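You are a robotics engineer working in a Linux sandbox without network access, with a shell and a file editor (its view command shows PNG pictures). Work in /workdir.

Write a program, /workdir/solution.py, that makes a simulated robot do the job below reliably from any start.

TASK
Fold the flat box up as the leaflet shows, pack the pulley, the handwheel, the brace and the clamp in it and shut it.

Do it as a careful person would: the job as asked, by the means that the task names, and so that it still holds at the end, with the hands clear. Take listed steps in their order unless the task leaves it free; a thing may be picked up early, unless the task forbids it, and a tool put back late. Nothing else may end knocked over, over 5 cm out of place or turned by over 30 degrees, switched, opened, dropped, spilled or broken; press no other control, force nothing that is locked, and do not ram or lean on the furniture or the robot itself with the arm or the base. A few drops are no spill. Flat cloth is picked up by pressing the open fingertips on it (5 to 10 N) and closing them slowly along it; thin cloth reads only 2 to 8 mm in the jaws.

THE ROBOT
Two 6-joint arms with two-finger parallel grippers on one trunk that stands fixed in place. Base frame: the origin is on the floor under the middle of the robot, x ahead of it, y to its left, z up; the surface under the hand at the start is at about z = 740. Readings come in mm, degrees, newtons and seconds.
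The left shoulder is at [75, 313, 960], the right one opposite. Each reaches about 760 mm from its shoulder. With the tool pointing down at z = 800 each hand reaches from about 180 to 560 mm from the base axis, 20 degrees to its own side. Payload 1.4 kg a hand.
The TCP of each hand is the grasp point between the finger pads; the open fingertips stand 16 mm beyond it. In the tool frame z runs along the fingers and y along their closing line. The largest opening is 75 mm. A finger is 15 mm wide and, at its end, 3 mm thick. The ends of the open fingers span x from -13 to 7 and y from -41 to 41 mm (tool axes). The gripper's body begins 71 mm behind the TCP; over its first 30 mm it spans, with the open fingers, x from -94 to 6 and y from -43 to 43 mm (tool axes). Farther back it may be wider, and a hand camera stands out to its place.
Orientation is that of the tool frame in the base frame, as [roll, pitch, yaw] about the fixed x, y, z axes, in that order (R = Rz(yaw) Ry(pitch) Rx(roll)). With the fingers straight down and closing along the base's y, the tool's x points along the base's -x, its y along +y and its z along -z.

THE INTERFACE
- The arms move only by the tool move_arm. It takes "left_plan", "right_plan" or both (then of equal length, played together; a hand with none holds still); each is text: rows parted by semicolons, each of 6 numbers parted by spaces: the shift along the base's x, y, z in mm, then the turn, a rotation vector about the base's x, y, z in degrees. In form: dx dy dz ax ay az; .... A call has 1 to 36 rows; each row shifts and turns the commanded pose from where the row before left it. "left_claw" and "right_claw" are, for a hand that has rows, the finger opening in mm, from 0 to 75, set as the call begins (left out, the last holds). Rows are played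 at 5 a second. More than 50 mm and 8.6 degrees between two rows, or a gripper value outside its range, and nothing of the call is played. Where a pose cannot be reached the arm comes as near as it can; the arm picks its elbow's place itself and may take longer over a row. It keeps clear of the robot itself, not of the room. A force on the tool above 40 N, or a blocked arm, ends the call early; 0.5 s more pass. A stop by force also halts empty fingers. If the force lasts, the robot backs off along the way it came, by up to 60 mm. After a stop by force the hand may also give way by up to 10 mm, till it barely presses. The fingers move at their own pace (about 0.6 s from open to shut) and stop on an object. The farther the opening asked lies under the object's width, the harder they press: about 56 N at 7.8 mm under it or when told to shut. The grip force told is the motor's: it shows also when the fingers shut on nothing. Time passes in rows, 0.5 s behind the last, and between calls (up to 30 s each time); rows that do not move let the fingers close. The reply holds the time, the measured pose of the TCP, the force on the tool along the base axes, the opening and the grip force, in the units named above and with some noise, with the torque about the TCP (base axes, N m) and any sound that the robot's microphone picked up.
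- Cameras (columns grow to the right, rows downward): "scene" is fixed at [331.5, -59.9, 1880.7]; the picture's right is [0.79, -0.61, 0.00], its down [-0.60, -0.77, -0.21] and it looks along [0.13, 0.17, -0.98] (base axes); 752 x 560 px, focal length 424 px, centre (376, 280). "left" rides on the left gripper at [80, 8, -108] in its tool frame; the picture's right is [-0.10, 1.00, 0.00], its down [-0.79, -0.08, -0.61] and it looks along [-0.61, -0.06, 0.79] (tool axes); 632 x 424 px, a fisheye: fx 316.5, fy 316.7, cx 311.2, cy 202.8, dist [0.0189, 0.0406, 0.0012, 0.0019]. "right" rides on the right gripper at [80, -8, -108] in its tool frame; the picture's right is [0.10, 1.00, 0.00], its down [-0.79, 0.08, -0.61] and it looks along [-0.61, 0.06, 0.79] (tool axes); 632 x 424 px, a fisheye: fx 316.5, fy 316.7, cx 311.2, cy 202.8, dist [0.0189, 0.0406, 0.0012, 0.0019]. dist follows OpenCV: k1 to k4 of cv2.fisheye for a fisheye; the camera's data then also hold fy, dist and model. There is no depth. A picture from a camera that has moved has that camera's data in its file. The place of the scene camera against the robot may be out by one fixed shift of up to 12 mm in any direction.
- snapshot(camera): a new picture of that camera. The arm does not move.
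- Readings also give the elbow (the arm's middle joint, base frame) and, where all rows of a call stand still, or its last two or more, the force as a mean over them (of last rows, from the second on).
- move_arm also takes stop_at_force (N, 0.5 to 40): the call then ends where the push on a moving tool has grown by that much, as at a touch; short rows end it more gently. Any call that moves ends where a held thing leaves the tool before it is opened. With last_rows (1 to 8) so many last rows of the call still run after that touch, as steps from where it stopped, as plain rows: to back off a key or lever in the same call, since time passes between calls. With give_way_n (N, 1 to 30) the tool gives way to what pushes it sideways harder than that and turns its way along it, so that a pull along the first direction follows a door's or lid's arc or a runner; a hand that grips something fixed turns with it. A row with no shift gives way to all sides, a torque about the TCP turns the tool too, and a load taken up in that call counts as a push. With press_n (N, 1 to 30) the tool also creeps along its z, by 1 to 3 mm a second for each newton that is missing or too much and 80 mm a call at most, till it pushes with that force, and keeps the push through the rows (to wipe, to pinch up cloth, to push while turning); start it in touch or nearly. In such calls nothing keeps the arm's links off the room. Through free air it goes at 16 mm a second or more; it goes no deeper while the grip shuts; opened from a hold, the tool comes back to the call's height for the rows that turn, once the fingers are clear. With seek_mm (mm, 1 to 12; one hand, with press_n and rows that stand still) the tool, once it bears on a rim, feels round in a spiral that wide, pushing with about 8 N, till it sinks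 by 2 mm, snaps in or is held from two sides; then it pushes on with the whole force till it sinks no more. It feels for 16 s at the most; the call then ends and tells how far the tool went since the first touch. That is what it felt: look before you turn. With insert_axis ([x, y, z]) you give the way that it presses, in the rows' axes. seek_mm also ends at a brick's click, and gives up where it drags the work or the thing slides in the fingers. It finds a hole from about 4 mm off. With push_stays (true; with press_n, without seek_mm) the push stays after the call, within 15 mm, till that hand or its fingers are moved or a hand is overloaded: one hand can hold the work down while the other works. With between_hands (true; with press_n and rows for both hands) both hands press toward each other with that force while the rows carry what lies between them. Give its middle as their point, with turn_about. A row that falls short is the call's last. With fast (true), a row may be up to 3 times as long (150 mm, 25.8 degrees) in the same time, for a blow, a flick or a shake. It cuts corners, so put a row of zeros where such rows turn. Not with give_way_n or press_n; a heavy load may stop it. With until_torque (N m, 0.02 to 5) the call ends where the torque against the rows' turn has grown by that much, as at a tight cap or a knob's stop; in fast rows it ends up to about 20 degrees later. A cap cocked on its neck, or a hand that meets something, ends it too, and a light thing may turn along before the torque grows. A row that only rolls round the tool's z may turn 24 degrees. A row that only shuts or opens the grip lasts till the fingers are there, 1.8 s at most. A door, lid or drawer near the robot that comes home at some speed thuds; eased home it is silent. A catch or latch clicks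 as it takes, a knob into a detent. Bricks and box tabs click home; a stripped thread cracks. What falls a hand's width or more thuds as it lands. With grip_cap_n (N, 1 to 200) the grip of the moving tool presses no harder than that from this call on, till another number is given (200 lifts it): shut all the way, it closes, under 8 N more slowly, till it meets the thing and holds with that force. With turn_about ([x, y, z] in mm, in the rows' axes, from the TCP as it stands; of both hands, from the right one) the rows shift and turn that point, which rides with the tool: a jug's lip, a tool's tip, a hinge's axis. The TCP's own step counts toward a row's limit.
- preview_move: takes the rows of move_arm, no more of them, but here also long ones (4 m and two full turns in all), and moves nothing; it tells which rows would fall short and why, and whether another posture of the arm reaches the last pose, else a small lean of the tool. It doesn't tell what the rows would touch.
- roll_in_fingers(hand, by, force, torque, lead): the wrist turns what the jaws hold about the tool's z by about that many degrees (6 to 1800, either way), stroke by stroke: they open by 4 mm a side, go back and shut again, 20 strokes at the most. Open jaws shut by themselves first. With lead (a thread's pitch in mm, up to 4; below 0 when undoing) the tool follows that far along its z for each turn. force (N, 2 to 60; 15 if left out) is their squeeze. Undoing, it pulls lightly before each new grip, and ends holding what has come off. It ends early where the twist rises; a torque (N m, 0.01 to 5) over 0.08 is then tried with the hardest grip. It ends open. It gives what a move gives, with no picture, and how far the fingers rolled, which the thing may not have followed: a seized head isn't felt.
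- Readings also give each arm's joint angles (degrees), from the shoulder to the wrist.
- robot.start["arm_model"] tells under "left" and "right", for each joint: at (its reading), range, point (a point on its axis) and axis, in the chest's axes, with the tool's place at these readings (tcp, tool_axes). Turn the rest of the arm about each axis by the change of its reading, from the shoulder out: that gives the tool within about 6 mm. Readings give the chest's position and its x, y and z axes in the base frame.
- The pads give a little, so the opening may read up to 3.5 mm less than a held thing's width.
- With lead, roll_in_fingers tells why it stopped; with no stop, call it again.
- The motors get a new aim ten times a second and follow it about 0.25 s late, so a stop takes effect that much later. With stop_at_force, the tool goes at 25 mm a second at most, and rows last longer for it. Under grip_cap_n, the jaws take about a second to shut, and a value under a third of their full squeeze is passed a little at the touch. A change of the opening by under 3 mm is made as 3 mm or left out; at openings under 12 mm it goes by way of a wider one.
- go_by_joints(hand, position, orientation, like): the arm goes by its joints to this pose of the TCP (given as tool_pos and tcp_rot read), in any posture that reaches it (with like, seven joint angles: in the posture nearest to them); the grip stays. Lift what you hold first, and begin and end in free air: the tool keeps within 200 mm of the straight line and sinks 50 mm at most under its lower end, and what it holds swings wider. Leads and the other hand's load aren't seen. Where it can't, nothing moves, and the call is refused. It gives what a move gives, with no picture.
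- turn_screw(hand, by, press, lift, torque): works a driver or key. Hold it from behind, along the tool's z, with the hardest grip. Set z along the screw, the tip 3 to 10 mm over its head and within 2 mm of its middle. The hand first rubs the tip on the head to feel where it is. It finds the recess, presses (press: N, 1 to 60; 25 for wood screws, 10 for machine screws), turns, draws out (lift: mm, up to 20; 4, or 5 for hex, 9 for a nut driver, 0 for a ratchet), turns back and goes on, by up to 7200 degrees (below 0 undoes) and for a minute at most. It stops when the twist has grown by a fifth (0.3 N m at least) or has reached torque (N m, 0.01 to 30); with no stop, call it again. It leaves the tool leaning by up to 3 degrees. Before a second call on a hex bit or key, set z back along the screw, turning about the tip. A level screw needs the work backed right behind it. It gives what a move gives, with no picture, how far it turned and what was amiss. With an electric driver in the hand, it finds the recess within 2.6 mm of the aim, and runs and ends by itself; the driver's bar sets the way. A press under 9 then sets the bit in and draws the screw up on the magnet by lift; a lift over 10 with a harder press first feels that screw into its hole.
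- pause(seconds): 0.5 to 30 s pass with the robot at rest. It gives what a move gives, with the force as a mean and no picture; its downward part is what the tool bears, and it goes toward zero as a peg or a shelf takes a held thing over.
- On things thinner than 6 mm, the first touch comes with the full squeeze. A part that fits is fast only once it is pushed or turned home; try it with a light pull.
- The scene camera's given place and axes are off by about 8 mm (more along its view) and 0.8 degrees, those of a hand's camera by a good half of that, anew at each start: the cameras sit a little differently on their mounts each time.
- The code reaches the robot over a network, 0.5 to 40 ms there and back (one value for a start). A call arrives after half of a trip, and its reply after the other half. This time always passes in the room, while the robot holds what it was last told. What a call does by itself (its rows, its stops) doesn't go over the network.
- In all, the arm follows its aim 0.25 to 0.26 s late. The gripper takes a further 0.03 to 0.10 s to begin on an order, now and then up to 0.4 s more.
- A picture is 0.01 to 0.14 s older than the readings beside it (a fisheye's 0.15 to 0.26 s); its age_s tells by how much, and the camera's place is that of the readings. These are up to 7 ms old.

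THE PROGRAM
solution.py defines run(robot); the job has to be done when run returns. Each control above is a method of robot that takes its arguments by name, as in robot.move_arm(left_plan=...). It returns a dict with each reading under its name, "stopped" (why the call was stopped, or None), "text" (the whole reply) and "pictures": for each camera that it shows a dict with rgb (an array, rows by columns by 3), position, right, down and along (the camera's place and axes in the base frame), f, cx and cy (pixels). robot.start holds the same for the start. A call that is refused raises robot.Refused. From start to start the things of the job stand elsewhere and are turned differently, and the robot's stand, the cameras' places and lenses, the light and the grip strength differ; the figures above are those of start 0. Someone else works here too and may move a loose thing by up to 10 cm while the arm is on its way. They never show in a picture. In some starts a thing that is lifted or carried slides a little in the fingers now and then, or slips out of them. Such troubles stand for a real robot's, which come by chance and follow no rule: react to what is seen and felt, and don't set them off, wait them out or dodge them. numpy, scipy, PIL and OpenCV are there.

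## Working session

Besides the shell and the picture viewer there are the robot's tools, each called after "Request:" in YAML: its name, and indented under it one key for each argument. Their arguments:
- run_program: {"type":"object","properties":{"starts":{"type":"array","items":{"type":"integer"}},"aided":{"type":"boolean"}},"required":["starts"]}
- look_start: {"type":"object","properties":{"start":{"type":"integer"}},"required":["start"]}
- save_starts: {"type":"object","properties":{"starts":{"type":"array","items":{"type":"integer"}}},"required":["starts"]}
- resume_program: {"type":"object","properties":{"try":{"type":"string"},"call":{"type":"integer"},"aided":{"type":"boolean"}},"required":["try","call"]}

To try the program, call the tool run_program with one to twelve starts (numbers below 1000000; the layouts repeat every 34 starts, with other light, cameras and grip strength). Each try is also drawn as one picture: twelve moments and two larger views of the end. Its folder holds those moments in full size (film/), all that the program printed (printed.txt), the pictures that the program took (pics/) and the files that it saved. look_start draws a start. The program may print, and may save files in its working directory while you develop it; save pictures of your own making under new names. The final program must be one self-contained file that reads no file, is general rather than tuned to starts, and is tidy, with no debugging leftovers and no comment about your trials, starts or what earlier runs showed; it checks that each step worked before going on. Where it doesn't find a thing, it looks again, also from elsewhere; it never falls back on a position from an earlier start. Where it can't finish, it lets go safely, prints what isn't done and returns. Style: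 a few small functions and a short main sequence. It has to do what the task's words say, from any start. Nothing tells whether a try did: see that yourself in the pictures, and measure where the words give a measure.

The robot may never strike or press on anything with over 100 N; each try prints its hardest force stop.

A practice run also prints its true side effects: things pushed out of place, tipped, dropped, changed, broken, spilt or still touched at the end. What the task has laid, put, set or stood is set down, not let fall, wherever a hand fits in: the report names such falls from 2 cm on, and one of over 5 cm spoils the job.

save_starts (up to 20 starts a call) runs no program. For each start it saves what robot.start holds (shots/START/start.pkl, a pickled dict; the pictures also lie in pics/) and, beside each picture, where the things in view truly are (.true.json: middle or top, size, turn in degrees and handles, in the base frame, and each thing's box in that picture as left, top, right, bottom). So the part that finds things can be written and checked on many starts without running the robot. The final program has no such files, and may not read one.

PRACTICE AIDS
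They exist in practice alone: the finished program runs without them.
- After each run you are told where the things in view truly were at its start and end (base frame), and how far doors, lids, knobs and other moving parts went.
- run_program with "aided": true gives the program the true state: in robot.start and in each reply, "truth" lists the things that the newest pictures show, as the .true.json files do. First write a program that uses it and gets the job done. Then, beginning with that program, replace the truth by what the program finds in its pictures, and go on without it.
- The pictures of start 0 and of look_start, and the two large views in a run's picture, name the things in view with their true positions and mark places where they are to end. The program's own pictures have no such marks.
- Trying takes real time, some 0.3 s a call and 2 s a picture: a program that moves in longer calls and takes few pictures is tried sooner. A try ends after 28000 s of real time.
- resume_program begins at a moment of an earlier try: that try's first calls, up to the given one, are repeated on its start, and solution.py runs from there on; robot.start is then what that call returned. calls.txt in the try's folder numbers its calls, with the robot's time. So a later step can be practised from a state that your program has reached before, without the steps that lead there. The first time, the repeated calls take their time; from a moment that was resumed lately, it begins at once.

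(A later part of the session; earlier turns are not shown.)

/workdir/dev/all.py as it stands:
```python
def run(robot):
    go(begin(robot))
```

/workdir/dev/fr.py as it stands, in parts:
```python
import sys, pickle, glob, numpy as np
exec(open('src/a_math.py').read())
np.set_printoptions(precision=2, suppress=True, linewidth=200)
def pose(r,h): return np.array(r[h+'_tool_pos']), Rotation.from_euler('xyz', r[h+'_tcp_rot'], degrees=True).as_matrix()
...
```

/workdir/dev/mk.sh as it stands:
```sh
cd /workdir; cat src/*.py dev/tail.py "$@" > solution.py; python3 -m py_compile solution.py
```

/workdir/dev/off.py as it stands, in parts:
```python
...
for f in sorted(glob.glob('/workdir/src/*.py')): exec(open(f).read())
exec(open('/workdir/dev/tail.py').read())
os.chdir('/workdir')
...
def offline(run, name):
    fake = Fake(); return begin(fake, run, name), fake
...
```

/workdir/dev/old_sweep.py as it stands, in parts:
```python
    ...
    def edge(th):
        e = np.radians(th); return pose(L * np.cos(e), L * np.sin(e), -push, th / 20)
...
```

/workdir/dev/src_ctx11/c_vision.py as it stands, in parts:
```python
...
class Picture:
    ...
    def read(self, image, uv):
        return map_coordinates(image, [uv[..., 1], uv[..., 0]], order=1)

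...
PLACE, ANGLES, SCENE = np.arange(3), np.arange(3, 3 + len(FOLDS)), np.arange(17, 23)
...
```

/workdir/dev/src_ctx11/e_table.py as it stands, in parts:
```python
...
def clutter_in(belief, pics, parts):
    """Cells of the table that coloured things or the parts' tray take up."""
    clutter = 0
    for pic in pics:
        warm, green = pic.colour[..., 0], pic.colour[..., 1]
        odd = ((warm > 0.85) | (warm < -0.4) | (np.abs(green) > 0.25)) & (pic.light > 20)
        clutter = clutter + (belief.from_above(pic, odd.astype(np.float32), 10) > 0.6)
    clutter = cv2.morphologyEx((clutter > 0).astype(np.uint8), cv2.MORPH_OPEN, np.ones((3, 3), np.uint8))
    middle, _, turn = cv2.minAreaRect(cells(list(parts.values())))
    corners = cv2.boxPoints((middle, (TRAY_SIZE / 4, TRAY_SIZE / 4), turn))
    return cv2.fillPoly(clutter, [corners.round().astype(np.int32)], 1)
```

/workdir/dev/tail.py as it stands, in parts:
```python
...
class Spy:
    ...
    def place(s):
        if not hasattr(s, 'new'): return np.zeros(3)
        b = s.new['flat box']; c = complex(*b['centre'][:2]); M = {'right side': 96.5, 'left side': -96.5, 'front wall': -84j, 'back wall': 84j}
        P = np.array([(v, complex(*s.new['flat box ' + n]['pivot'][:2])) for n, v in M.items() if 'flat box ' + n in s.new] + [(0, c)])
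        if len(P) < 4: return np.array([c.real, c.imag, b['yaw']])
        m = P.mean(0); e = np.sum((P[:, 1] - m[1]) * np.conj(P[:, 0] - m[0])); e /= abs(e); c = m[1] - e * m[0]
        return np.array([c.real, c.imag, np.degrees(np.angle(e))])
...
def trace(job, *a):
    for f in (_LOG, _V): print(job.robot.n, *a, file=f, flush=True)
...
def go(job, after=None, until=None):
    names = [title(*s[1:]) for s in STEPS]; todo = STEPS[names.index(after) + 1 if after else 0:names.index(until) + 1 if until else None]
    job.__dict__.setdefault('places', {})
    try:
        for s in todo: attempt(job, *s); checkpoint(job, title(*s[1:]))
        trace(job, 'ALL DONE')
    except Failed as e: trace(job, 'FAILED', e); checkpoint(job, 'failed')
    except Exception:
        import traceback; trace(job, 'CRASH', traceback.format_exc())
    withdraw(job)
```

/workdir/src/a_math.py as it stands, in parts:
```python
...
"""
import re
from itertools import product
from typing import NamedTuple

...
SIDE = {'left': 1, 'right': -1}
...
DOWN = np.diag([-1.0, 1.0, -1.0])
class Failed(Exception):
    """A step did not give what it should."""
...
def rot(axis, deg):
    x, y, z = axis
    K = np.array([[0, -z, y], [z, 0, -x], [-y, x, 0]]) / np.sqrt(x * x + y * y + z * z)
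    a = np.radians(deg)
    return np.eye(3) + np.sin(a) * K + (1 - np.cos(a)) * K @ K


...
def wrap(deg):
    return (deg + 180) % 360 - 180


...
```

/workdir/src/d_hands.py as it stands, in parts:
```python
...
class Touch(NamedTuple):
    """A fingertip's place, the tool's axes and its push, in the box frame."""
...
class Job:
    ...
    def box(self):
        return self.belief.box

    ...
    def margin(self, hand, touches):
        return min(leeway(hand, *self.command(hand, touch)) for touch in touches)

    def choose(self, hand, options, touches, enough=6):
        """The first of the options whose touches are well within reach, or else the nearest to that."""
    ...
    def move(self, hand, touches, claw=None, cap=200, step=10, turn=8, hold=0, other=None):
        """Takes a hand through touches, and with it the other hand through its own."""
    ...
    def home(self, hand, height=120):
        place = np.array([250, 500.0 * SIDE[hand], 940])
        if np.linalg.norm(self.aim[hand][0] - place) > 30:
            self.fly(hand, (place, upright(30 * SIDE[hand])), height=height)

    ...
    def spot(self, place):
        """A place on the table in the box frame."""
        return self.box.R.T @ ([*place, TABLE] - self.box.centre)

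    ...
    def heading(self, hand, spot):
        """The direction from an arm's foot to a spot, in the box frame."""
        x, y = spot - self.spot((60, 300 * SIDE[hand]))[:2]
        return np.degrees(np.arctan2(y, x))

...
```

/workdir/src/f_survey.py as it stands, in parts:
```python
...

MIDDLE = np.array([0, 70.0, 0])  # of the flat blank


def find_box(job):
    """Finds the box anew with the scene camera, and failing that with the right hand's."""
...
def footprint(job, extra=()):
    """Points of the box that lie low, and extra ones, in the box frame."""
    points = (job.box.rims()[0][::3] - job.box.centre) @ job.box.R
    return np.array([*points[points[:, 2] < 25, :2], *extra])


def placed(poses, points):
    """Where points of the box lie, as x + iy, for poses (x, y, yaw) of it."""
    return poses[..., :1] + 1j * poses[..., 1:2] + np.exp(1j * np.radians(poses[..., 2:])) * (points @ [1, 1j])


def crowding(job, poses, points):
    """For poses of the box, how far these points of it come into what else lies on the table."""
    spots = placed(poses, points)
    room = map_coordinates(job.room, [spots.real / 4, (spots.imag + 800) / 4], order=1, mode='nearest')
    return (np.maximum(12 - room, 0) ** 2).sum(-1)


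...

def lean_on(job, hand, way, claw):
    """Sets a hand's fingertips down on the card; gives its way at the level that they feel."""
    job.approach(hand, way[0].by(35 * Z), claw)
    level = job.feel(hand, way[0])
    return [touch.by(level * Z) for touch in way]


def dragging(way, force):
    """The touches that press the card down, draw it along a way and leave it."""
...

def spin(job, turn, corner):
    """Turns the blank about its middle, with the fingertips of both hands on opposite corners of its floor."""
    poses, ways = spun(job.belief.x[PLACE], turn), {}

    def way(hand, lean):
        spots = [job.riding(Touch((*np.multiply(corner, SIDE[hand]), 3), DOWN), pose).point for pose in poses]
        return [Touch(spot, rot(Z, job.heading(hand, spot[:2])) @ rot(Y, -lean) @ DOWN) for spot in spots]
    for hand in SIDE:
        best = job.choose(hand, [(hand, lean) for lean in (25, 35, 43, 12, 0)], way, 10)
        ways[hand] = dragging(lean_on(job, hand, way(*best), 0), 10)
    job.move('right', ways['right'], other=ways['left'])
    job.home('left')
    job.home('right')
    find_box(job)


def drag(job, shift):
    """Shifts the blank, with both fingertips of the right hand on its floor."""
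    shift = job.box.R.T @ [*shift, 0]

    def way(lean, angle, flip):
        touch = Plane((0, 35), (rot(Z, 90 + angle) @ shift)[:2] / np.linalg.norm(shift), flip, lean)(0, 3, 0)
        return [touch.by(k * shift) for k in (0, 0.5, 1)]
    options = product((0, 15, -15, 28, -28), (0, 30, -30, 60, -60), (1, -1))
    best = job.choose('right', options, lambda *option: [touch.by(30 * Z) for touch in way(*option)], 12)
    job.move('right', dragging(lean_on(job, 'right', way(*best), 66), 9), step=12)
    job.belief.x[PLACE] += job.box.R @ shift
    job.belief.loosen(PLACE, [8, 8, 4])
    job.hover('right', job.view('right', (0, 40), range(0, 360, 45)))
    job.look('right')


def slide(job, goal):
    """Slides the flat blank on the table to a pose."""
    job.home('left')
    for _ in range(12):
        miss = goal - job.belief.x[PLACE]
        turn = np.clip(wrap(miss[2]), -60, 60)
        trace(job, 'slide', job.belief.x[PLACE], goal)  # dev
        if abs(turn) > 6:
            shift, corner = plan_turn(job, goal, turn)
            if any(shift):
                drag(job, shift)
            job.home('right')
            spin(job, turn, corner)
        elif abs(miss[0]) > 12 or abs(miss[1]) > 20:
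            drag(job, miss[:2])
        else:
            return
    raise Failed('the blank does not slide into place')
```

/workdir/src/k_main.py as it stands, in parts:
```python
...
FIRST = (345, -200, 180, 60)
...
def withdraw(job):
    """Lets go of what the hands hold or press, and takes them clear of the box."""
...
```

View /workdir/view/m0.jpg

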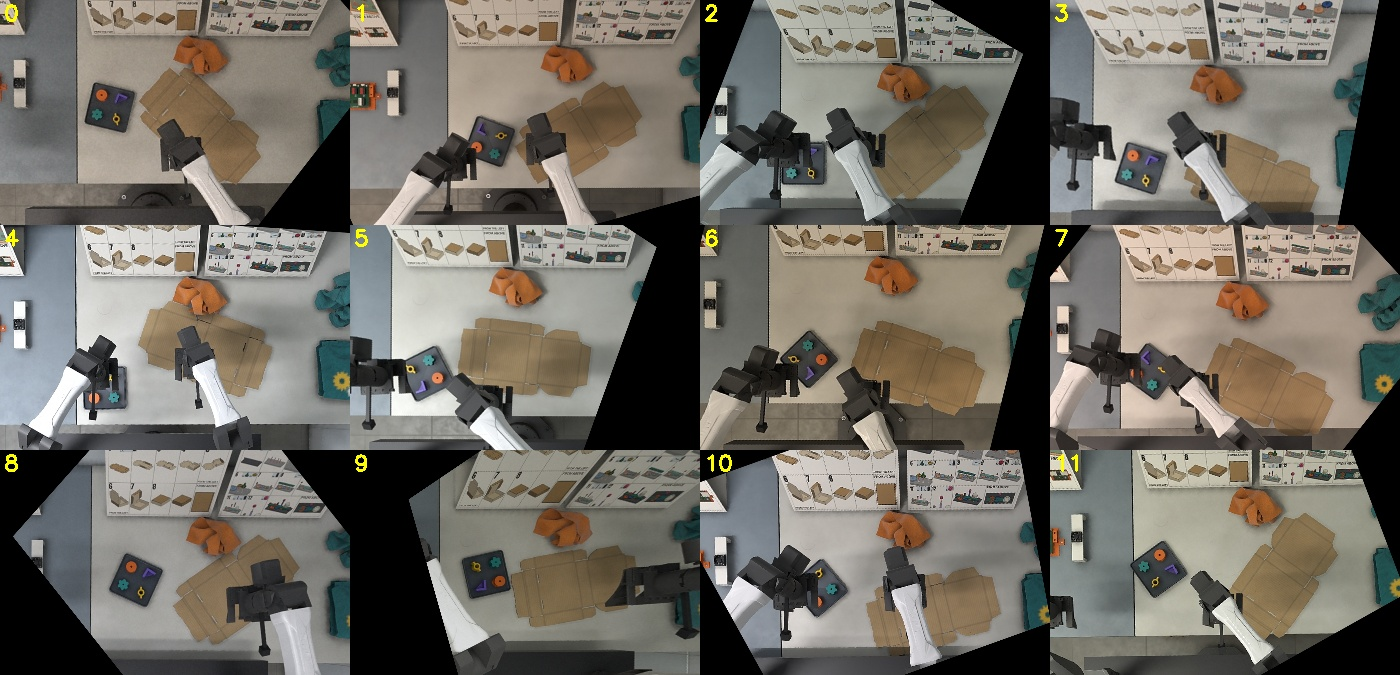

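View /workdir/view/m1.jpg

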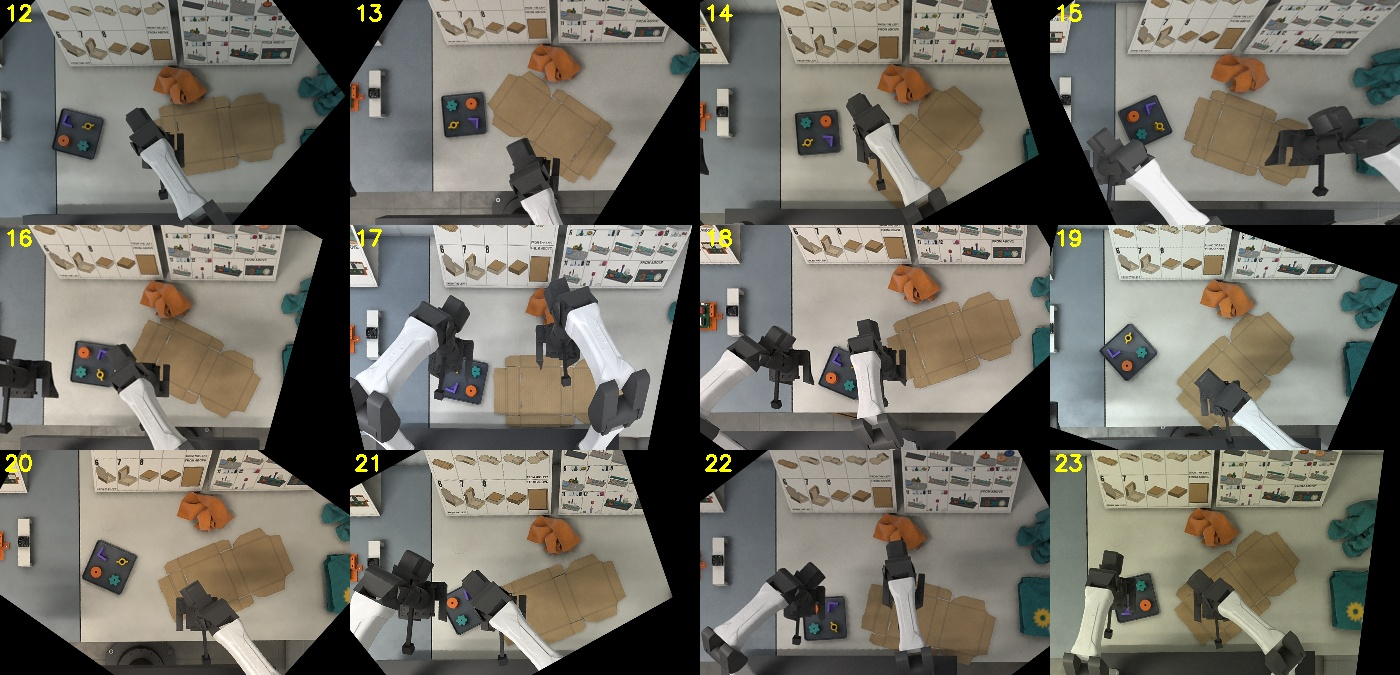

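View /workdir/view/m2.jpg

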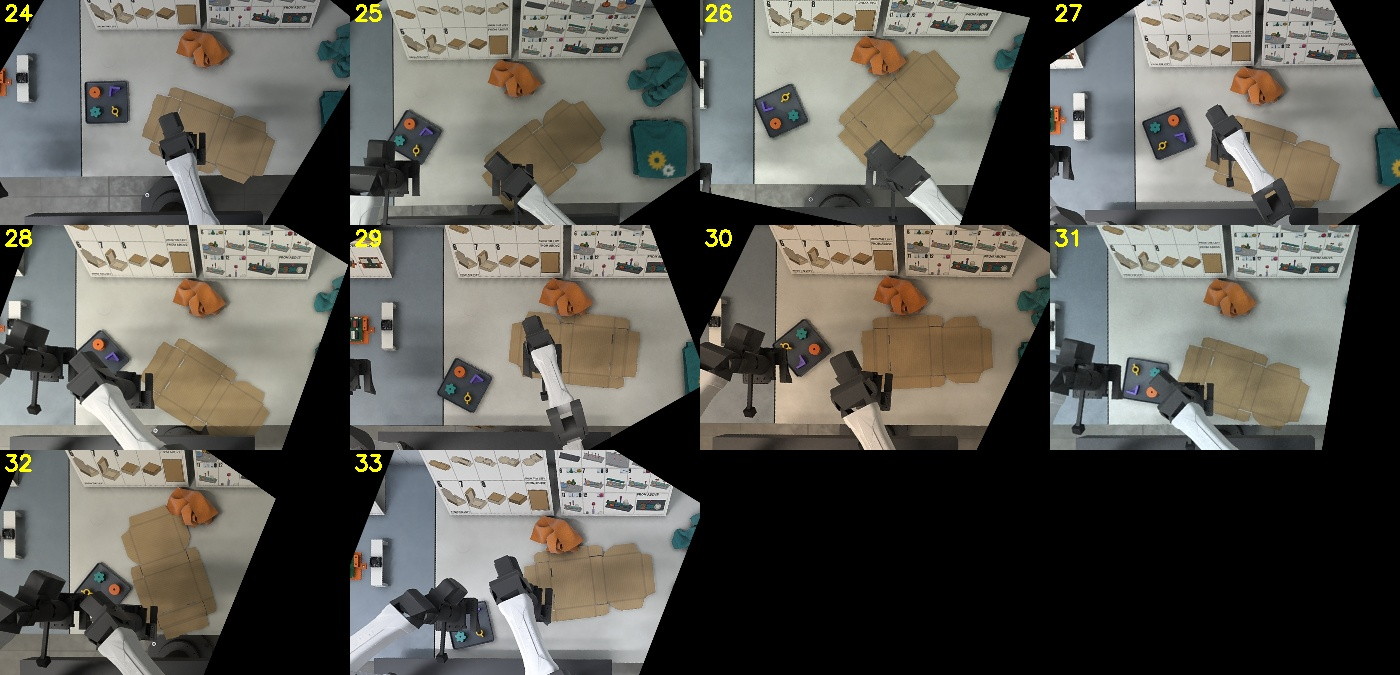

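```bash
cd /workdir; python3 - <<'E'
import re
p='src/f_survey.py'; s=open(p).read()
a=s.index('def crowding'); b=s.index('def lean_on')
s=s[:a]+'''def crowding(job, poses, points, gap=12):
    """For poses of the box, how much nearer than a gap these points of it come to what else is there."""
    spots = placed(poses, points)
    room = map_coordinates(job.room, [spots.real / 4, (spots.imag + 800) / 4], order=1, mode='nearest')
    return (np.maximum(gap - room, 0) ** 2).sum(-1)


def free_place(job, x, y, yaw, inset, extra=()):
    """The free pose that is nearest to a wanted place and so far inside the table's edge."""
    least_x = job.edge + inset
    x = max(x, least_x)
    poses = np.array(list(product(np.arange(max(x - 80, least_x), x + 41, 5), y + np.arange(-240, 121, 8), [yaw])))
    cost = 5 * crowding(job, poses, footprint(job, extra)) + (poses[:, 0] - x) ** 2 + (poses[:, 1] - y) ** 2 / 4
    return poses[cost.argmin()]


def room_to_turn(job, goal):
    """The shift that gives the blank room to turn about its middle on its way to a goal."""
    here, points = job.belief.x[PLACE], footprint(job)
    turns = np.array([[*((rot(Z, here[2]) - rot(Z, here[2] + angle)) @ MIDDLE)[:2], angle]
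                      for angle in np.linspace(0, wrap(goal[2] - here[2]), 12)])

    def cost(shift):
        poses = here + [*shift, 0] + turns
        x, y = job.box(*MIDDLE)[:2] + shift
        unfit = max(job.edge + 100 - x, 310 - x, np.hypot(x - 60, y - 300) - 660, np.hypot(x - 60, y + 300) - 520, 0)
        rest = np.array([*(goal - poses[-1])[:2], 0])
        way = np.r_[np.linspace(here, poses[0], 5)[1:-1], poses, np.linspace(poses[-1], poses[-1] + rest, 4)[1:]]
        return (2 * crowding(job, way, points, 40).mean() + 200 * unfit
                + np.abs(shift).sum() + 200 * any(shift) + np.abs(rest).sum() / 2)
    return min(product(range(-240, 121, 20), range(-200, 241, 40)), key=cost)


'''+s[b:]
a=s.index('def spin'); b=s.index('def drag(job')
s=s[:a]+'''def spin(job, turn):
    """Turns the blank about its middle, with the fingertips of the hands on either side of that."""
    arc, ways = np.linspace(-turn / 2, turn / 2, 6) + 88 - job.box.yaw, {}

    def way(hand, lean):
        spots = [MIDDLE + 3 * Z + 122 * SIDE[hand] * rot(Z, angle) @ X for angle in arc]
        return [Touch(spot, rot(Z, job.heading(hand, spot[:2])) @ rot(Y, -lean) @ DOWN) for spot in spots]
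    job.home('right')
    for hand in SIDE:
        best = job.choose(hand, [(hand, lean) for lean in (25, 35, 43, 12, 0, -12, -24)], way, 10)
        ways[hand] = dragging(lean_on(job, hand, way(*best), 0), 10)
    job.move('right', ways['right'], other=ways['left'])
    job.home('left')
    job.home('right')
    find_box(job)


'''+s[b:]
a=s.index('def slide')
s=s[:a]+'''def slide(job, goal):
    """Slides the flat blank on the table to a pose."""
    job.home('left')
    for _ in range(16):
        miss = goal - job.belief.x[PLACE]
        trace(job, 'slide', job.belief.x[PLACE], job.box(*MIDDLE)[:2], goal, job.robot.place())  # dev
        if abs(wrap(miss[2])) > 6:
            shift = room_to_turn(job, goal)
            if any(shift):
                drag(job, shift)
            else:
                spin(job, np.clip(SLIP * wrap(miss[2]), -70, 70))
        elif abs(miss[0]) > 12 or abs(miss[1]) > 20:
            drag(job, miss[:2])
        else:
            return
    raise Failed('the blank does not slide into place')
'''
s=s.replace("MIDDLE = np.array([0, 70.0, 0])  # of the flat blank\n","MIDDLE = np.array([0, 70.0, 0])  # of the flat blank\nSLIP = 1.45  # how much farther the fingertips have to go round than the blank\n")
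open(p,'w').write(s)
p='src/e_table.py'; s=open(p).read()
s=s.replace('''    """Cells of the table that coloured things or the parts' tray take up."""''','''    """Cells that coloured things, the parts' tray or the robot's stand take up."""''')
s=s.replace("    return cv2.fillPoly(clutter, [corners.round().astype(np.int32)], 1)","    return cv2.fillPoly(cv2.circle(clutter, (200, 0), 22, 1, -1), [corners.round().astype(np.int32)], 1)")
open(p,'w').write(s)
p='src/k_main.py'; s=open(p).read()
s=s.replace('''    for hand in SIDE:
        job.home(hand, 240)
''','''    for hand in SIDE:
        with suppress(Failed):
            job.home(hand, 240)
    for hand in SIDE:
        job.home(hand, 240)
''')
open(p,'w').write(s)
p='src/a_math.py'; s=open(p).read()
s=s.replace("import re\n","import re\nfrom contextlib import suppress\n")
open(p,'w').write(s)
p='dev/tail.py'; s=open(p).read()
s=s.replace("""traceback.format_exc())
    withdraw(job)""","""traceback.format_exc())
    try: withdraw(job)
    except Failed as e: trace(job, 'HANDS NOT CLEAR', e)""")
open(p,'w').write(s)
E
cat > dev/w6.py <<'E'
exec(open('/workdir/dev/off.py').read())
import time
for run in ('099_start4','099_start29','099_start32'):
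    job,fake=offline(run,'survey')
    goal=free_place(job,*FIRST); print(run,job.edge,goal)
    for k in range(8):
        miss=goal-job.belief.x[PLACE]
        if abs(wrap(miss[2]))<6: break
        t=time.time(); shift=room_to_turn(job,goal); t=time.time()-t
        here=job.belief.x[PLACE].copy()
        if any(shift): job.belief.x[:2]+=shift; print('  drag',shift,job.box(*MIDDLE)[:2],round(t,2)); continue
        turn=np.clip(SLIP*wrap(miss[2]),-70,70)
        arc=np.linspace(-turn / 2, turn / 2, 6) + 88 - job.box.yaw
        def way(hand, lean):
            spots = [MIDDLE + 3 * Z + 122 * SIDE[hand] * rot(Z, angle) @ X for angle in arc]
            return [Touch(spot, rot(Z, job.heading(hand, spot[:2])) @ rot(Y, -lean) @ DOWN) for spot in spots]
        m={h:[round(job.margin(h,way(h,l))) for l in (25,35,43,12,0,-12,-24)] for h in SIDE}
        a=turn/SLIP; P=np.array([here+[*((rot(Z, here[2]) - rot(Z, here[2] + b)) @ MIDDLE)[:2], b] for b in np.linspace(0,a,9)])
        sp=placed(P,footprint(job)); room=map_coordinates(job.room,[sp.real/4,(sp.imag+800)/4],order=1,mode='nearest')
        job.belief.x[:3]=P[-1]; print('  spin',round(a),m,'room',room.min().round())
E
python3 dev/w6.py
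```

```text
099_start4 196.0 [ 345 -200  180]
  drag (-180, 0) [ 325.3 -237.4] 0.12
  spin -48 {'left': [31, 24, 19, -31, -193, -347, -490], 'right': [-50, -65, -70, -20, 4, 22, 15]} room 44.0
  spin -48 {'left': [31, 24, 19, -31, -193, -347, -490], 'right': [-50, -65, -70, -20, 4, 22, 15]} room 49.0
  spin -48 {'left': [31, 24, 19, -31, -193, -347, -490], 'right': [-50, -65, -70, -20, 4, 22, 15]} room 40.0
  spin -17 {'left': [66, 63, 58, 32, -64, -219, -361], 'right': [-10, -20, -24, 9, 32, 40, 24]} room 42.0
099_start29 196.0 [ 345 -200  180]
  drag (-180, 0) [ 327.8 -300.1] 0.15
  spin -48 {'left': [-12, 29, 24, -188, -350, -504, -647], 'right': [-40, -49, -54, -20, 3, 23, 11]} room 59.0
  spin -48 {'left': [-12, 29, 24, -188, -350, -504, -647], 'right': [-40, -49, -54, -20, 3, 23, 11]} room 46.0
  spin -48 {'left': [-12, 29, 24, -188, -350, -504, -647], 'right': [-40, -49, -54, -20, 3, 23, 11]} room 46.0
  spin -30 {'left': [22, 52, 47, -111, -273, -427, -570], 'right': [-15, -24, -28, 2, 23, 34, 16]} room 58.0
099_start32 260.0 [ 345. -200.  180.]
  drag (-140, -160) [ 365.4 -229.4] 0.17
  spin -48 {'left': [29, 59, 55, -89, -251, -405, -548], 'right': [-22, -32, -37, -2, 22, 25, 2]} room 58.0
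  spin -48 {'left': [29, 59, 55, -89, -251, -405, -548], 'right': [-22, -32, -37, -2, 22, 25, 2]} room 44.0
  spin -12 {'left': [62, 70, 63, 20, -103, -257, -400], 'right': [27, 16, 9, 41, 52, 34, 16]} room 34.0
```

```bash
cd /workdir; sh dev/mk.sh dev/all.py
```

```text
(no output)
```

Request:
run_program:
  starts: [4,32,29,1,2,5]
  aided: true

```text
start 4: the program ran to its end; ended at 1228 s after 463 calls; force stops 0; side effects: none; picture: runs/100_start4/film.png
truly, at the start (base frame, mm): flat box middle [480.0, -304.0, 742.0], turned -19.0 degrees; pulley middle [301.0, 204.0, 753.0], turned -88.0 degrees; flat box inside top [481.0, -303.0, 744.0], turned -19.0 degrees; handwheel middle [303.0, 127.0, 753.0], turned -78.0 degrees; brace middle [379.0, 207.0, 753.0], turned -96.0 degrees; clamp middle [381.0, 129.0, 753.0], turned -63.0 degrees; flat box left back ear middle [401.0, -164.0, 742.0], turned to -0.0 degrees (shut 90.0, open 0.0); flat box left side middle [366.0, -266.0, 742.0], turned to 0.1 degrees (shut 90.0, open 0.0); order tray middle [341.0, 167.0, 745.0], turned -88.0 degrees; flat box left lid wing middle [444.0, -66.0, 742.0], turned to 0.0 degrees (shut 90.0, open 0.0); flat box back wall middle [515.0, -202.0, 742.0], turned to -0.1 degrees (shut 90.0, open 0.0); flat box left front ear middle [331.0, -370.0, 742.0], turned to 0.0 degrees (shut 90.0, open 0.0); flat box lid middle [548.0, -104.0, 742.0], turned to -0.0 degrees (shut 90.0, open 0.0); flat box front wall middle [445.0, -407.0, 742.0], turned to -0.0 degrees (shut 90.0, open 0.0); flat box wall top middle [436.0, -433.0, 742.0], turned to -0.0 degrees (shut 90.0, open 0.0); flat box lid flap middle [580.0, -11.0, 742.0], turned to -0.0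 degrees (shut 90.0, open 0.0)
truly, at the end (base frame, mm): flat box middle [369.0, -73.0, 741.0], turned 178.0 degrees; pulley middle [412.0, -104.0, 752.0], turned -151.0 degrees; flat box inside top [369.0, -74.0, 743.0], turned 178.0 degrees; handwheel middle [326.0, -102.0, 752.0], turned -151.0 degrees; brace middle [327.0, -58.0, 752.0], turned 179.0 degrees; clamp middle [413.0, -50.0, 752.0], turned -91.0 degrees; fan carrier middle [586.0, 489.0, 764.0], turned 0.0 degrees; folded teal t-shirt middle [411.0, -791.0, 771.0], turned -89.0 degrees; folded teal t-shirt middle [419.0, -787.0, 750.0], turned -91.0 degrees; order tray middle [341.0, 165.0, 745.0], turned -88.0 degrees; flat box right back ear middle [297.0, -151.0, 766.0], turned to 89.5 degrees (shut 90.0, open 0.0); flat box back wall middle [367.0, -157.0, 766.0], turned to 89.2 degrees (shut 90.0, open 0.0)
truly, parts that move: flat box left back ear turns from 90 (shut) to 0 (open) degrees: -0 at the start, -1.4 to 153.5 on the way, 90.3 at the end; flat box left side turns from 90 (shut) to 0 (open) degrees: 0.1 at the start, -0 to 135 on the way, 89.5 at the end; flat box left lid wing turns from 90 (shut) to 0 (open) degrees: 0 at the start, 0 to 152.9 on the way, 91 at the end; flat box back wall turns from 90 (shut) to 0 (open) degrees: -0.1 at the start, -0.9 to 90.5 on the way, 89.2 at the end; flat box left front ear turns from 90 (shut) to 0 (open) degrees: 0 at the start, -1.5 to 145.6 on the way, 89.6 at the end; flat box lid turns from 90 (shut) to 0 (open) degrees: -0 at the start, -0.6 to 93.2 on the way, 93.2 at the end; flat box front wall turns from 90 (shut) to 0 (open) degrees: -0 at the start, -1.9 to 90.7 on the way, 89.4 at the end; flat box wall top turns from 90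 (shut) to 0 (open) degrees: -0 at the start, -0.4 to 96.7 on the way, 83.6 at the end

start 32: the program ran to its end; ended at 1165 s after 448 calls; force stops 0; side effects: bed towel was pushed out of place; picture: runs/100_start32/film.png
truly, at the start (base frame, mm): flat box middle [429.0, -92.0, 741.0], turned -71.0 degrees; pulley middle [426.0, 138.0, 753.0], turned 51.0 degrees; flat box inside top [431.0, -91.0, 743.0], turned -71.0 degrees; handwheel middle [475.0, 199.0, 753.0], turned 61.0 degrees; brace middle [365.0, 187.0, 753.0], turned 43.0 degrees; clamp middle [414.0, 248.0, 753.0], turned 76.0 degrees; flat box left front ear middle [287.0, -13.0, 742.0], turned to 0.0 degrees (shut 90.0, open 0.0); flat box wall top middle [301.0, -135.0, 741.0], turned to 0.0 degrees (shut 90.0, open 0.0); flat box inner wall middle [275.0, -144.0, 741.0], turned to 0.0 degrees (shut 90.0, open 0.0); flat box front wall middle [327.0, -126.0, 742.0], turned to -0.0 degrees (shut 90.0, open 0.0); flat box left side middle [391.0, 23.0, 742.0], turned to 0.0 degrees (shut 90.0, open 0.0); order tray middle [420.0, 193.0, 745.0], turned 51.0 degrees; flat box right front ear middle [364.0, -241.0, 742.0], turned to -0.0 degrees (shut 90.0, open 0.0); flat box left back ear middle [493.0, 57.0, 741.0], turned to 0.0 degrees (shut 90.0, open 0.0); flat box right side middle [468.0, -206.0, 742.0], turned to 0.0 degrees (shut 90.0, open 0.0); flat box back wall middle [532.0, -57.0, 742.0], turned to 0.3 degrees (shut 90.0, open 0.0)
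truly, at the end (base frame, mm): flat box middle [359.0, -65.0, 741.0], turned 178.0 degrees; pulley middle [400.0, -95.0, 752.0], turned -13.0 degrees; flat box inside top [359.0, -66.0, 743.0], turned 178.0 degrees; handwheel middle [316.0, -93.0, 752.0], turned -31.0 degrees; brace middle [316.0, -30.0, 752.0], turned 0.0 degrees; clamp middle [402.0, -38.0, 752.0], turned -93.0 degrees; folded teal t-shirt middle [461.0, -741.0, 771.0], turned -89.0 degrees; folded teal t-shirt middle [470.0, -737.0, 750.0], turned -91.0 degrees; towel middle [580.0, -467.0, 757.0], its own corners [[473.0, -557.0, 741.0], [623.0, -509.0, 746.0], [558.0, -522.0, 779.0], [571.0, -364.0, 741.0]], 32% lying open; order tray middle [420.0, 193.0, 745.0], turned 51.0 degrees; flat box right back ear middle [287.0, -143.0, 766.0], turned to 89.7 degrees (shut 90.0, open 0.0); flat box back wall middle [356.0, -150.0, 766.0], turned to 87.5 degrees (shut 90.0, open 0.0); fan carrier middle [636.0, 539.0, 764.0], turned 0.0 degrees
truly, parts that move: flat box left front ear turns from 90 (shut) to 0 (open) degrees: 0 at the start, -5.4 to 145.9 on the way, 89.6 at the end; flat box wall top turns from 90 (shut) to 0 (open) degrees: 0 at the start, -0.3 to 97.2 on the way, 81.9 at the end; flat box inner wall turns from 90 (shut) to 0 (open) degrees: 0 at the start, 0 to 114.6 on the way, 97.2 at the end; flat box front wall turns from 90 (shut) to 0 (open) degrees: -0 at the start, -3.1 to 90.7 on the way, 89.5 at the end; flat box left side turns from 90 (shut) to 0 (open) degrees: 0 at the start, -0.1 to 137.1 on the way, 89.6 at the end; flat box right front ear turns from 90 (shut) to 0 (open) degrees: -0 at the start, -6.9 to 146.1 on the way, 89.6 at the end; flat box left back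 ear turns from 90 (shut) to 0 (open) degrees: 0 at the start, -5.4 to 152.7 on the way, 89.7 at the end; flat box right side turns from 90 (shut) to 0 (open) degrees: 0 at the start, 0 to 137.8 on the way, 89.6 at the end

start 29: the program ran to its end; ended at 1242 s after 476 calls; force stops 2, the hardest at 40 N; side effects: none; picture: runs/100_start29/film.png
truly, at the start (base frame, mm): flat box middle [499.0, -370.0, 742.0], turned -5.0 degrees; pulley middle [408.0, 158.0, 753.0], turned 152.0 degrees; flat box inside top [499.0, -368.0, 744.0], turned -5.0 degrees; handwheel middle [339.0, 195.0, 753.0], turned 162.0 degrees; brace middle [372.0, 89.0, 753.0], turned 144.0 degrees; clamp middle [303.0, 126.0, 753.0], turned 177.0 degrees; flat box left lid wing middle [409.0, -146.0, 742.0], turned to 0.0 degrees (shut 90.0, open 0.0); flat box left back ear middle [389.0, -251.0, 742.0], turned to -0.0 degrees (shut 90.0, open 0.0); flat box lid middle [519.0, -160.0, 742.0], turned to -0.0 degrees (shut 90.0, open 0.0); flat box left side middle [379.0, -359.0, 742.0], turned to 0.0 degrees (shut 90.0, open 0.0); flat box back wall middle [509.0, -262.0, 743.0], turned to -0.2 degrees (shut 90.0, open 0.0); flat box lid flap middle [528.0, -62.0, 742.0], turned to -0.0 degrees (shut 90.0, open 0.0); flat box right lid wing middle [629.0, -167.0, 743.0], turned to -0.0 degrees (shut 90.0, open 0.0); flat box left front ear middle [368.0, -468.0, 742.0], turned to 0.1 degrees (shut 90.0, open 0.0); flat box right back ear middle [629.0, -274.0, 743.0], turned to 0.1 degrees (shut 90.0, open 0.0); fan carrier middle [586.0, 439.0, 764.0], turned 0.0 degrees
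truly, at the end (base frame, mm): flat box middle [358.0, -67.0, 741.0], turned 179.0 degrees; pulley middle [403.0, -98.0, 752.0], turned 88.0 degrees; flat box inside top [357.0, -68.0, 743.0], turned 179.0 degrees; handwheel middle [320.0, -96.0, 752.0], turned 89.0 degrees; brace middle [320.0, -33.0, 752.0], turned 89.0 degrees; clamp middle [406.0, -40.0, 752.0], turned 89.0 degrees; fan carrier middle [586.0, 439.0, 764.0], turned 0.0 degrees; flat box right back ear middle [286.0, -146.0, 766.0], turned to 89.5 degrees (shut 90.0, open 0.0); flat box back wall middle [356.0, -151.0, 766.0], turned to 88.5 degrees (shut 90.0, open 0.0); folded teal t-shirt middle [411.0, -841.0, 771.0], turned -89.0 degrees; folded teal t-shirt middle [419.0, -837.0, 750.0], turned -91.0 degrees; order tray middle [356.0, 142.0, 745.0], turned 152.0 degrees
truly, parts that move: flat box left lid wing turns from 90 (shut) to 0 (open) degrees: 0 at the start, 0 to 152.8 on the way, 90.6 at the end; flat box left back ear turns from 90 (shut) to 0 (open) degrees: -0 at the start, -0.2 to 152.6 on the way, 89.7 at the end; flat box lid turns from 90 (shut) to 0 (open) degrees: -0 at the start, -0.6 to 93.9 on the way, 93.9 at the end; flat box left side turns from 90 (shut) to 0 (open) degrees: 0 at the start, -0.1 to 134.1 on the way, 89.6 at the end; flat box back wall turns from 90 (shut) to 0 (open) degrees: -0.2 at the start, -0.9 to 90.5 on the way, 88.5 at the end; flat box lid flap turns from 90 (shut) to 0 (open) degrees: -0 at the start, -5.6 to 121 on the way, 86 at the end; flat box right lid wing turns from 90 (shut) to 0 (open) degrees: -0 at the start, -0.5 to 153.7 on the way, 91.2 at the end; flat box left front ear turns from 90 (shut) to 0 (open) degrees: 0.1 at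 the start, -0.3 to 145.7 on the way, 89.6 at the end
calibrate left: a hand has met something
calibrate left: a hand has met something

start 1: the program ran to its end; ended at 1015 s after 357 calls; force stops 0; side effects: none; picture: runs/100_start1/film.png
truly, at the start (base frame, mm): flat box middle [436.0, -255.0, 741.0], turned -149.0 degrees; pulley middle [416.0, 106.0, 753.0], turned -110.0 degrees; flat box inside top [437.0, -256.0, 743.0], turned -149.0 degrees; handwheel middle [389.0, 33.0, 753.0], turned -100.0 degrees; brace middle [489.0, 79.0, 753.0], turned -118.0 degrees; clamp middle [462.0, 6.0, 753.0], turned -85.0 degrees; flat box front wall middle [381.0, -162.0, 741.0], turned to -0.0 degrees (shut 90.0, open 0.0); flat box wall top middle [367.0, -138.0, 741.0], turned to -0.0 degrees (shut 90.0, open 0.0); flat box inner wall middle [353.0, -115.0, 741.0], turned to 0.0 degrees (shut 90.0, open 0.0); flat box right front ear middle [276.0, -222.0, 741.0], turned to -0.0 degrees (shut 90.0, open 0.0); order tray middle [439.0, 56.0, 745.0], turned -110.0 degrees; flat box left front ear middle [483.0, -99.0, 741.0], turned to -0.0 degrees (shut 90.0, open 0.0); flat box right side middle [333.0, -317.0, 741.0], turned to 0.0 degrees (shut 90.0, open 0.0); flat box left side middle [540.0, -193.0, 741.0], turned to 0.0 degrees (shut 90.0, open 0.0); flat box back wall middle [492.0, -348.0, 741.0], turned to -0.0 degrees (shut 90.0, open 0.0); flat box right back ear middle [388.0, -409.0, 741.0], turned to 0.0 degrees (shut 90.0, open 0.0)
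truly, at the end (base frame, mm): flat box middle [434.0, -168.0, 741.0], turned 134.0 degrees; pulley middle [416.0, 106.0, 753.0], turned -110.0 degrees; flat box inside top [433.0, -169.0, 743.0], turned 134.0 degrees; handwheel middle [389.0, 33.0, 753.0], turned -100.0 degrees; brace middle [489.0, 79.0, 753.0], turned -118.0 degrees; clamp middle [462.0, 6.0, 753.0], turned -85.0 degrees; flat box lid flap middle [265.0, -331.0, 909.0], turned to -1.3 degrees (shut 90.0, open 0.0); flat box left lid wing middle [383.0, -345.0, 847.0], turned to 91.3 degrees (shut 90.0, open 0.0); flat box lid middle [310.0, -287.0, 833.0], turned to 11.3 degrees (shut 90.0, open 0.0); flat box right lid wing middle [232.0, -209.0, 836.0], turned to 0.4 degrees (shut 90.0, open 0.0); flat box left back ear middle [424.0, -274.0, 766.0], turned to 90.7 degrees (shut 90.0, open 0.0); flat box back wall middle [360.0, -240.0, 757.0], turned to 39.3 degrees (shut 90.0, open 0.0); flat box right back ear middle [327.0, -174.0, 766.0], turned to 89.9 degrees (shut 90.0, open 0.0); flat box left side middle [501.0, -238.0, 766.0], turned to 89.3 degrees (shut 90.0, open 0.0); fan carrier middle [636.0, 439.0, 764.0], turned 0.0 degrees; folded teal t-shirt middle [461.0, -841.0, 771.0], turned -89.0 degrees
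truly, parts that move: flat box front wall turns from 90 (shut) to 0 (open) degrees: -0 at the start, -0.1 to 90.7 on the way, 89.4 at the end; flat box wall top turns from 90 (shut) to 0 (open) degrees: -0 at the start, -0.4 to 97.4 on the way, 83.8 at the end; flat box inner wall turns from 90 (shut) to 0 (open) degrees: 0 at the start, 0 to 110.3 on the way, 95.3 at the end; flat box right front ear turns from 90 (shut) to 0 (open) degrees: -0 at the start, -3.7 to 145.7 on the way, 89.6 at the end; flat box left front ear turns from 90 (shut) to 0 (open) degrees: -0 at the start, -6.1 to 145.6 on the way, 89.6 at the end; flat box right side turns from 90 (shut) to 0 (open) degrees: 0 at the start, 0 to 136.3 on the way, 89.2 at the end; flat box left side turns from 90 (shut) to 0 (open) degrees: 0 at the start, 0 to 137.5 on the way, 89.3 at the end; flat box back wall turns from 90 (shut) to 0 (open) degrees: -0 at the start, -1 to 43 on the way, 39.3 at the end
calibrate left: the box is not as expected
fold wing near wing: the right hand does not get through
fold wing near wing: the right hand does not get through
fold wing near wing: the right hand does not get through
fold wing near wing: the right hand does not get through
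fold wing near wing: the right hand does not get through

start 2: the program ran to its end; ended at 1151 s after 434 calls; force stops 1, the hardest at 40 N; side effects: none; picture: runs/100_start2/film.png
truly, at the start (base frame, mm): flat box middle [381.0, -256.0, 741.0], turned -140.0 degrees; pulley middle [374.0, 225.0, 753.0], turned 180.0 degrees; flat box inside top [382.0, -257.0, 743.0], turned -140.0 degrees; handwheel middle [296.0, 225.0, 753.0], turned -170.0 degrees; brace middle [374.0, 147.0, 753.0], turned 172.0 degrees; clamp middle [296.0, 147.0, 753.0], turned -155.0 degrees; flat box wall top middle [293.0, -152.0, 741.0], turned to -0.0 degrees (shut 90.0, open 0.0); flat box inner wall middle [276.0, -131.0, 741.0], turned to -0.0 degrees (shut 90.0, open 0.0); flat box front wall middle [311.0, -173.0, 741.0], turned to -0.0 degrees (shut 90.0, open 0.0); order tray middle [335.0, 186.0, 745.0], turned 180.0 degrees; flat box left front ear middle [402.0, -94.0, 741.0], turned to -0.0 degrees (shut 90.0, open 0.0); flat box right front ear middle [218.0, -249.0, 741.0], turned to -0.0 degrees (shut 90.0, open 0.0); flat box left side middle [473.0, -178.0, 741.0], turned to 0.0 degrees (shut 90.0, open 0.0); flat box right side middle [288.0, -333.0, 741.0], turned to 0.0 degrees (shut 90.0, open 0.0); flat box back wall middle [450.0, -339.0, 741.0], turned to -0.0 degrees (shut 90.0, open 0.0); flat box left back ear middle [542.0, -261.0, 741.0], turned to 0.0 degrees (shut 90.0, open 0.0)
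truly, at the end (base frame, mm): flat box middle [362.0, -70.0, 741.0], turned -180.0 degrees; pulley middle [405.0, -102.0, 752.0], turned 147.0 degrees; flat box inside top [362.0, -72.0, 743.0], turned -180.0 degrees; handwheel middle [322.0, -99.0, 752.0], turned 90.0 degrees; brace middle [321.0, -36.0, 752.0], turned 91.0 degrees; clamp middle [406.0, -47.0, 752.0], turned 91.0 degrees; fan carrier middle [536.0, 489.0, 764.0], turned 0.0 degrees; folded teal t-shirt middle [361.0, -791.0, 771.0], turned -89.0 degrees; folded teal t-shirt middle [370.0, -787.0, 750.0], turned -91.0 degrees; order tray middle [335.0, 186.0, 745.0], turned 180.0 degrees; flat box right back ear middle [293.0, -151.0, 766.0], turned to 89.4 degrees (shut 90.0, open 0.0); flat box back wall middle [363.0, -155.0, 766.0], turned to 87.5 degrees (shut 90.0, open 0.0); flat box right lid wing middle [270.0, -75.0, 768.0], turned to 90.2 degrees (shut 90.0, open 0.0)
truly, parts that move: flat box wall top turns from 90 (shut) to 0 (open) degrees: -0 at the start, -0.4 to 97.3 on the way, 85.7 at the end; flat box inner wall turns from 90 (shut) to 0 (open) degrees: -0 at the start, -0 to 111.1 on the way, 93.4 at the end; flat box front wall turns from 90 (shut) to 0 (open) degrees: -0 at the start, -0.6 to 90.7 on the way, 89.4 at the end; flat box left front ear turns from 90 (shut) to 0 (open) degrees: -0 at the start, -1.6 to 145.2 on the way, 89.6 at the end; flat box right front ear turns from 90 (shut) to 0 (open) degrees: -0 at the start, -7.6 to 145.7 on the way, 89.6 at the end; flat box left side turns from 90 (shut) to 0 (open) degrees: 0 at the start, 0 to 135.1 on the way, 89.7 at the end; flat box right side turns from 90 (shut) to 0 (open) degrees: 0 at the start, 0 to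 138.2 on the way, 89.6 at the end; flat box back wall turns from 90 (shut) to 0 (open) degrees: -0 at the start, -0.7 to 90.5 on the way, 87.5 at the end
fold side far side: a hand has met something

start 5: the program ran to its end; ended at 432 s after 175 calls; force stops 5, the hardest at 50 N; side effects: none; picture: runs/100_start5/film.png
truly, at the start (base frame, mm): flat box middle [483.0, -30.0, 741.0], turned 174.0 degrees; pulley middle [395.0, 237.0, 753.0], turned 27.0 degrees; flat box inside top [483.0, -31.0, 743.0], turned 174.0 degrees; handwheel middle [465.0, 272.0, 753.0], turned 37.0 degrees; brace middle [360.0, 306.0, 753.0], turned 19.0 degrees; clamp middle [429.0, 342.0, 753.0], turned 52.0 degrees; order tray middle [412.0, 289.0, 745.0], turned 27.0 degrees; flat box right side middle [363.0, -16.0, 741.0], turned to 0.0 degrees (shut 90.0, open 0.0); flat box right back ear middle [351.0, -123.0, 741.0], turned to 0.0 degrees (shut 90.0, open 0.0); flat box right front ear middle [375.0, 93.0, 741.0], turned to -0.0 degrees (shut 90.0, open 0.0); flat box right lid wing middle [349.0, -230.0, 741.0], turned to 0.0 degrees (shut 90.0, open 0.0); flat box inner wall middle [501.0, 132.0, 741.0], turned to 0.0 degrees (shut 90.0, open 0.0); flat box back wall middle [471.0, -137.0, 741.0], turned to -0.0 degrees (shut 90.0, open 0.0); flat box wall top middle [498.0, 105.0, 741.0], turned to -0.0 degrees (shut 90.0, open 0.0); flat box front wall middle [495.0, 78.0, 741.0], turned to -0.0 degrees (shut 90.0, open 0.0); flat box lid middle [459.0, -240.0, 741.0], turned to 0.0 degrees (shut 90.0, open 0.0)
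truly, at the end (base frame, mm): flat box middle [395.0, -194.0, 742.0], turned 176.0 degrees; pulley middle [395.0, 237.0, 753.0], turned 27.0 degrees; flat box inside top [395.0, -196.0, 743.0], turned 176.0 degrees; handwheel middle [465.0, 272.0, 753.0], turned 37.0 degrees; brace middle [360.0, 306.0, 753.0], turned 19.0 degrees; clamp middle [429.0, 342.0, 753.0], turned 52.0 degrees; flat box right lid wing middle [269.0, -400.0, 742.0], turned to 0.2 degrees (shut 90.0, open 0.0); flat box lid flap middle [372.0, -503.0, 742.0], turned to 0.0 degrees (shut 90.0, open 0.0); flat box lid middle [379.0, -405.0, 741.0], turned to 0.0 degrees (shut 90.0, open 0.0); flat box right back ear middle [267.0, -293.0, 742.0], turned to 0.3 degrees (shut 90.0, open 0.0); folded teal t-shirt middle [461.0, -643.0, 771.0], turned -88.0 degrees; flat box back wall middle [387.0, -302.0, 742.0], turned to -0.0 degrees (shut 90.0, open 0.0); folded teal t-shirt middle [469.0, -638.0, 750.0], turned -91.0 degrees; flat box left lid wing middle [489.0, -416.0, 742.0], turned to 0.3 degrees (shut 90.0, open 0.0); order tray middle [412.0, 289.0, 745.0], turned 27.0 degrees; flat box left back ear middle [487.0, -309.0, 765.0], turned to -1.2 degrees (shut 90.0, open 0.0)
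truly, parts that move: flat box right side turns from 90 (shut) to 0 (open) degrees: 0 at the start, 0 to 0.4 on the way, 0.4 at the end; flat box right back ear turns from 90 (shut) to 0 (open) degrees: 0 at the start, 0 to 0.3 on the way, 0.3 at the end; flat box right front ear turns from 90 (shut) to 0 (open) degrees: -0 at the start, -0 to -0 on the way, 0 at the end; flat box right lid wing turns from 90 (shut) to 0 (open) degrees: 0 at the start, 0 to 0.2 on the way, 0.2 at the end; flat box inner wall turns from 90 (shut) to 0 (open) degrees: 0 at the start, 0 to 0 on the way, -0 at the end; flat box back wall turns from 90 (shut) to 0 (open) degrees: -0 at the start, -0 to 0.2 on the way, -0 at the end; flat box wall top turns from 90 (shut) to 0 (open) degrees: -0 at the start, -0 to -0 on the way, -0 at the end; flat box front wall turns from 90 (shut) to 0 (open) degrees: -0 at the start, -0 to 0.1 on the way, 0.1 at the end
fold side near side: a hand has met something
fold side near side: a hand has met something
fold side near side: a hand has met something
fold side near side: a hand has met something
fold side near side: a hand has met something
```

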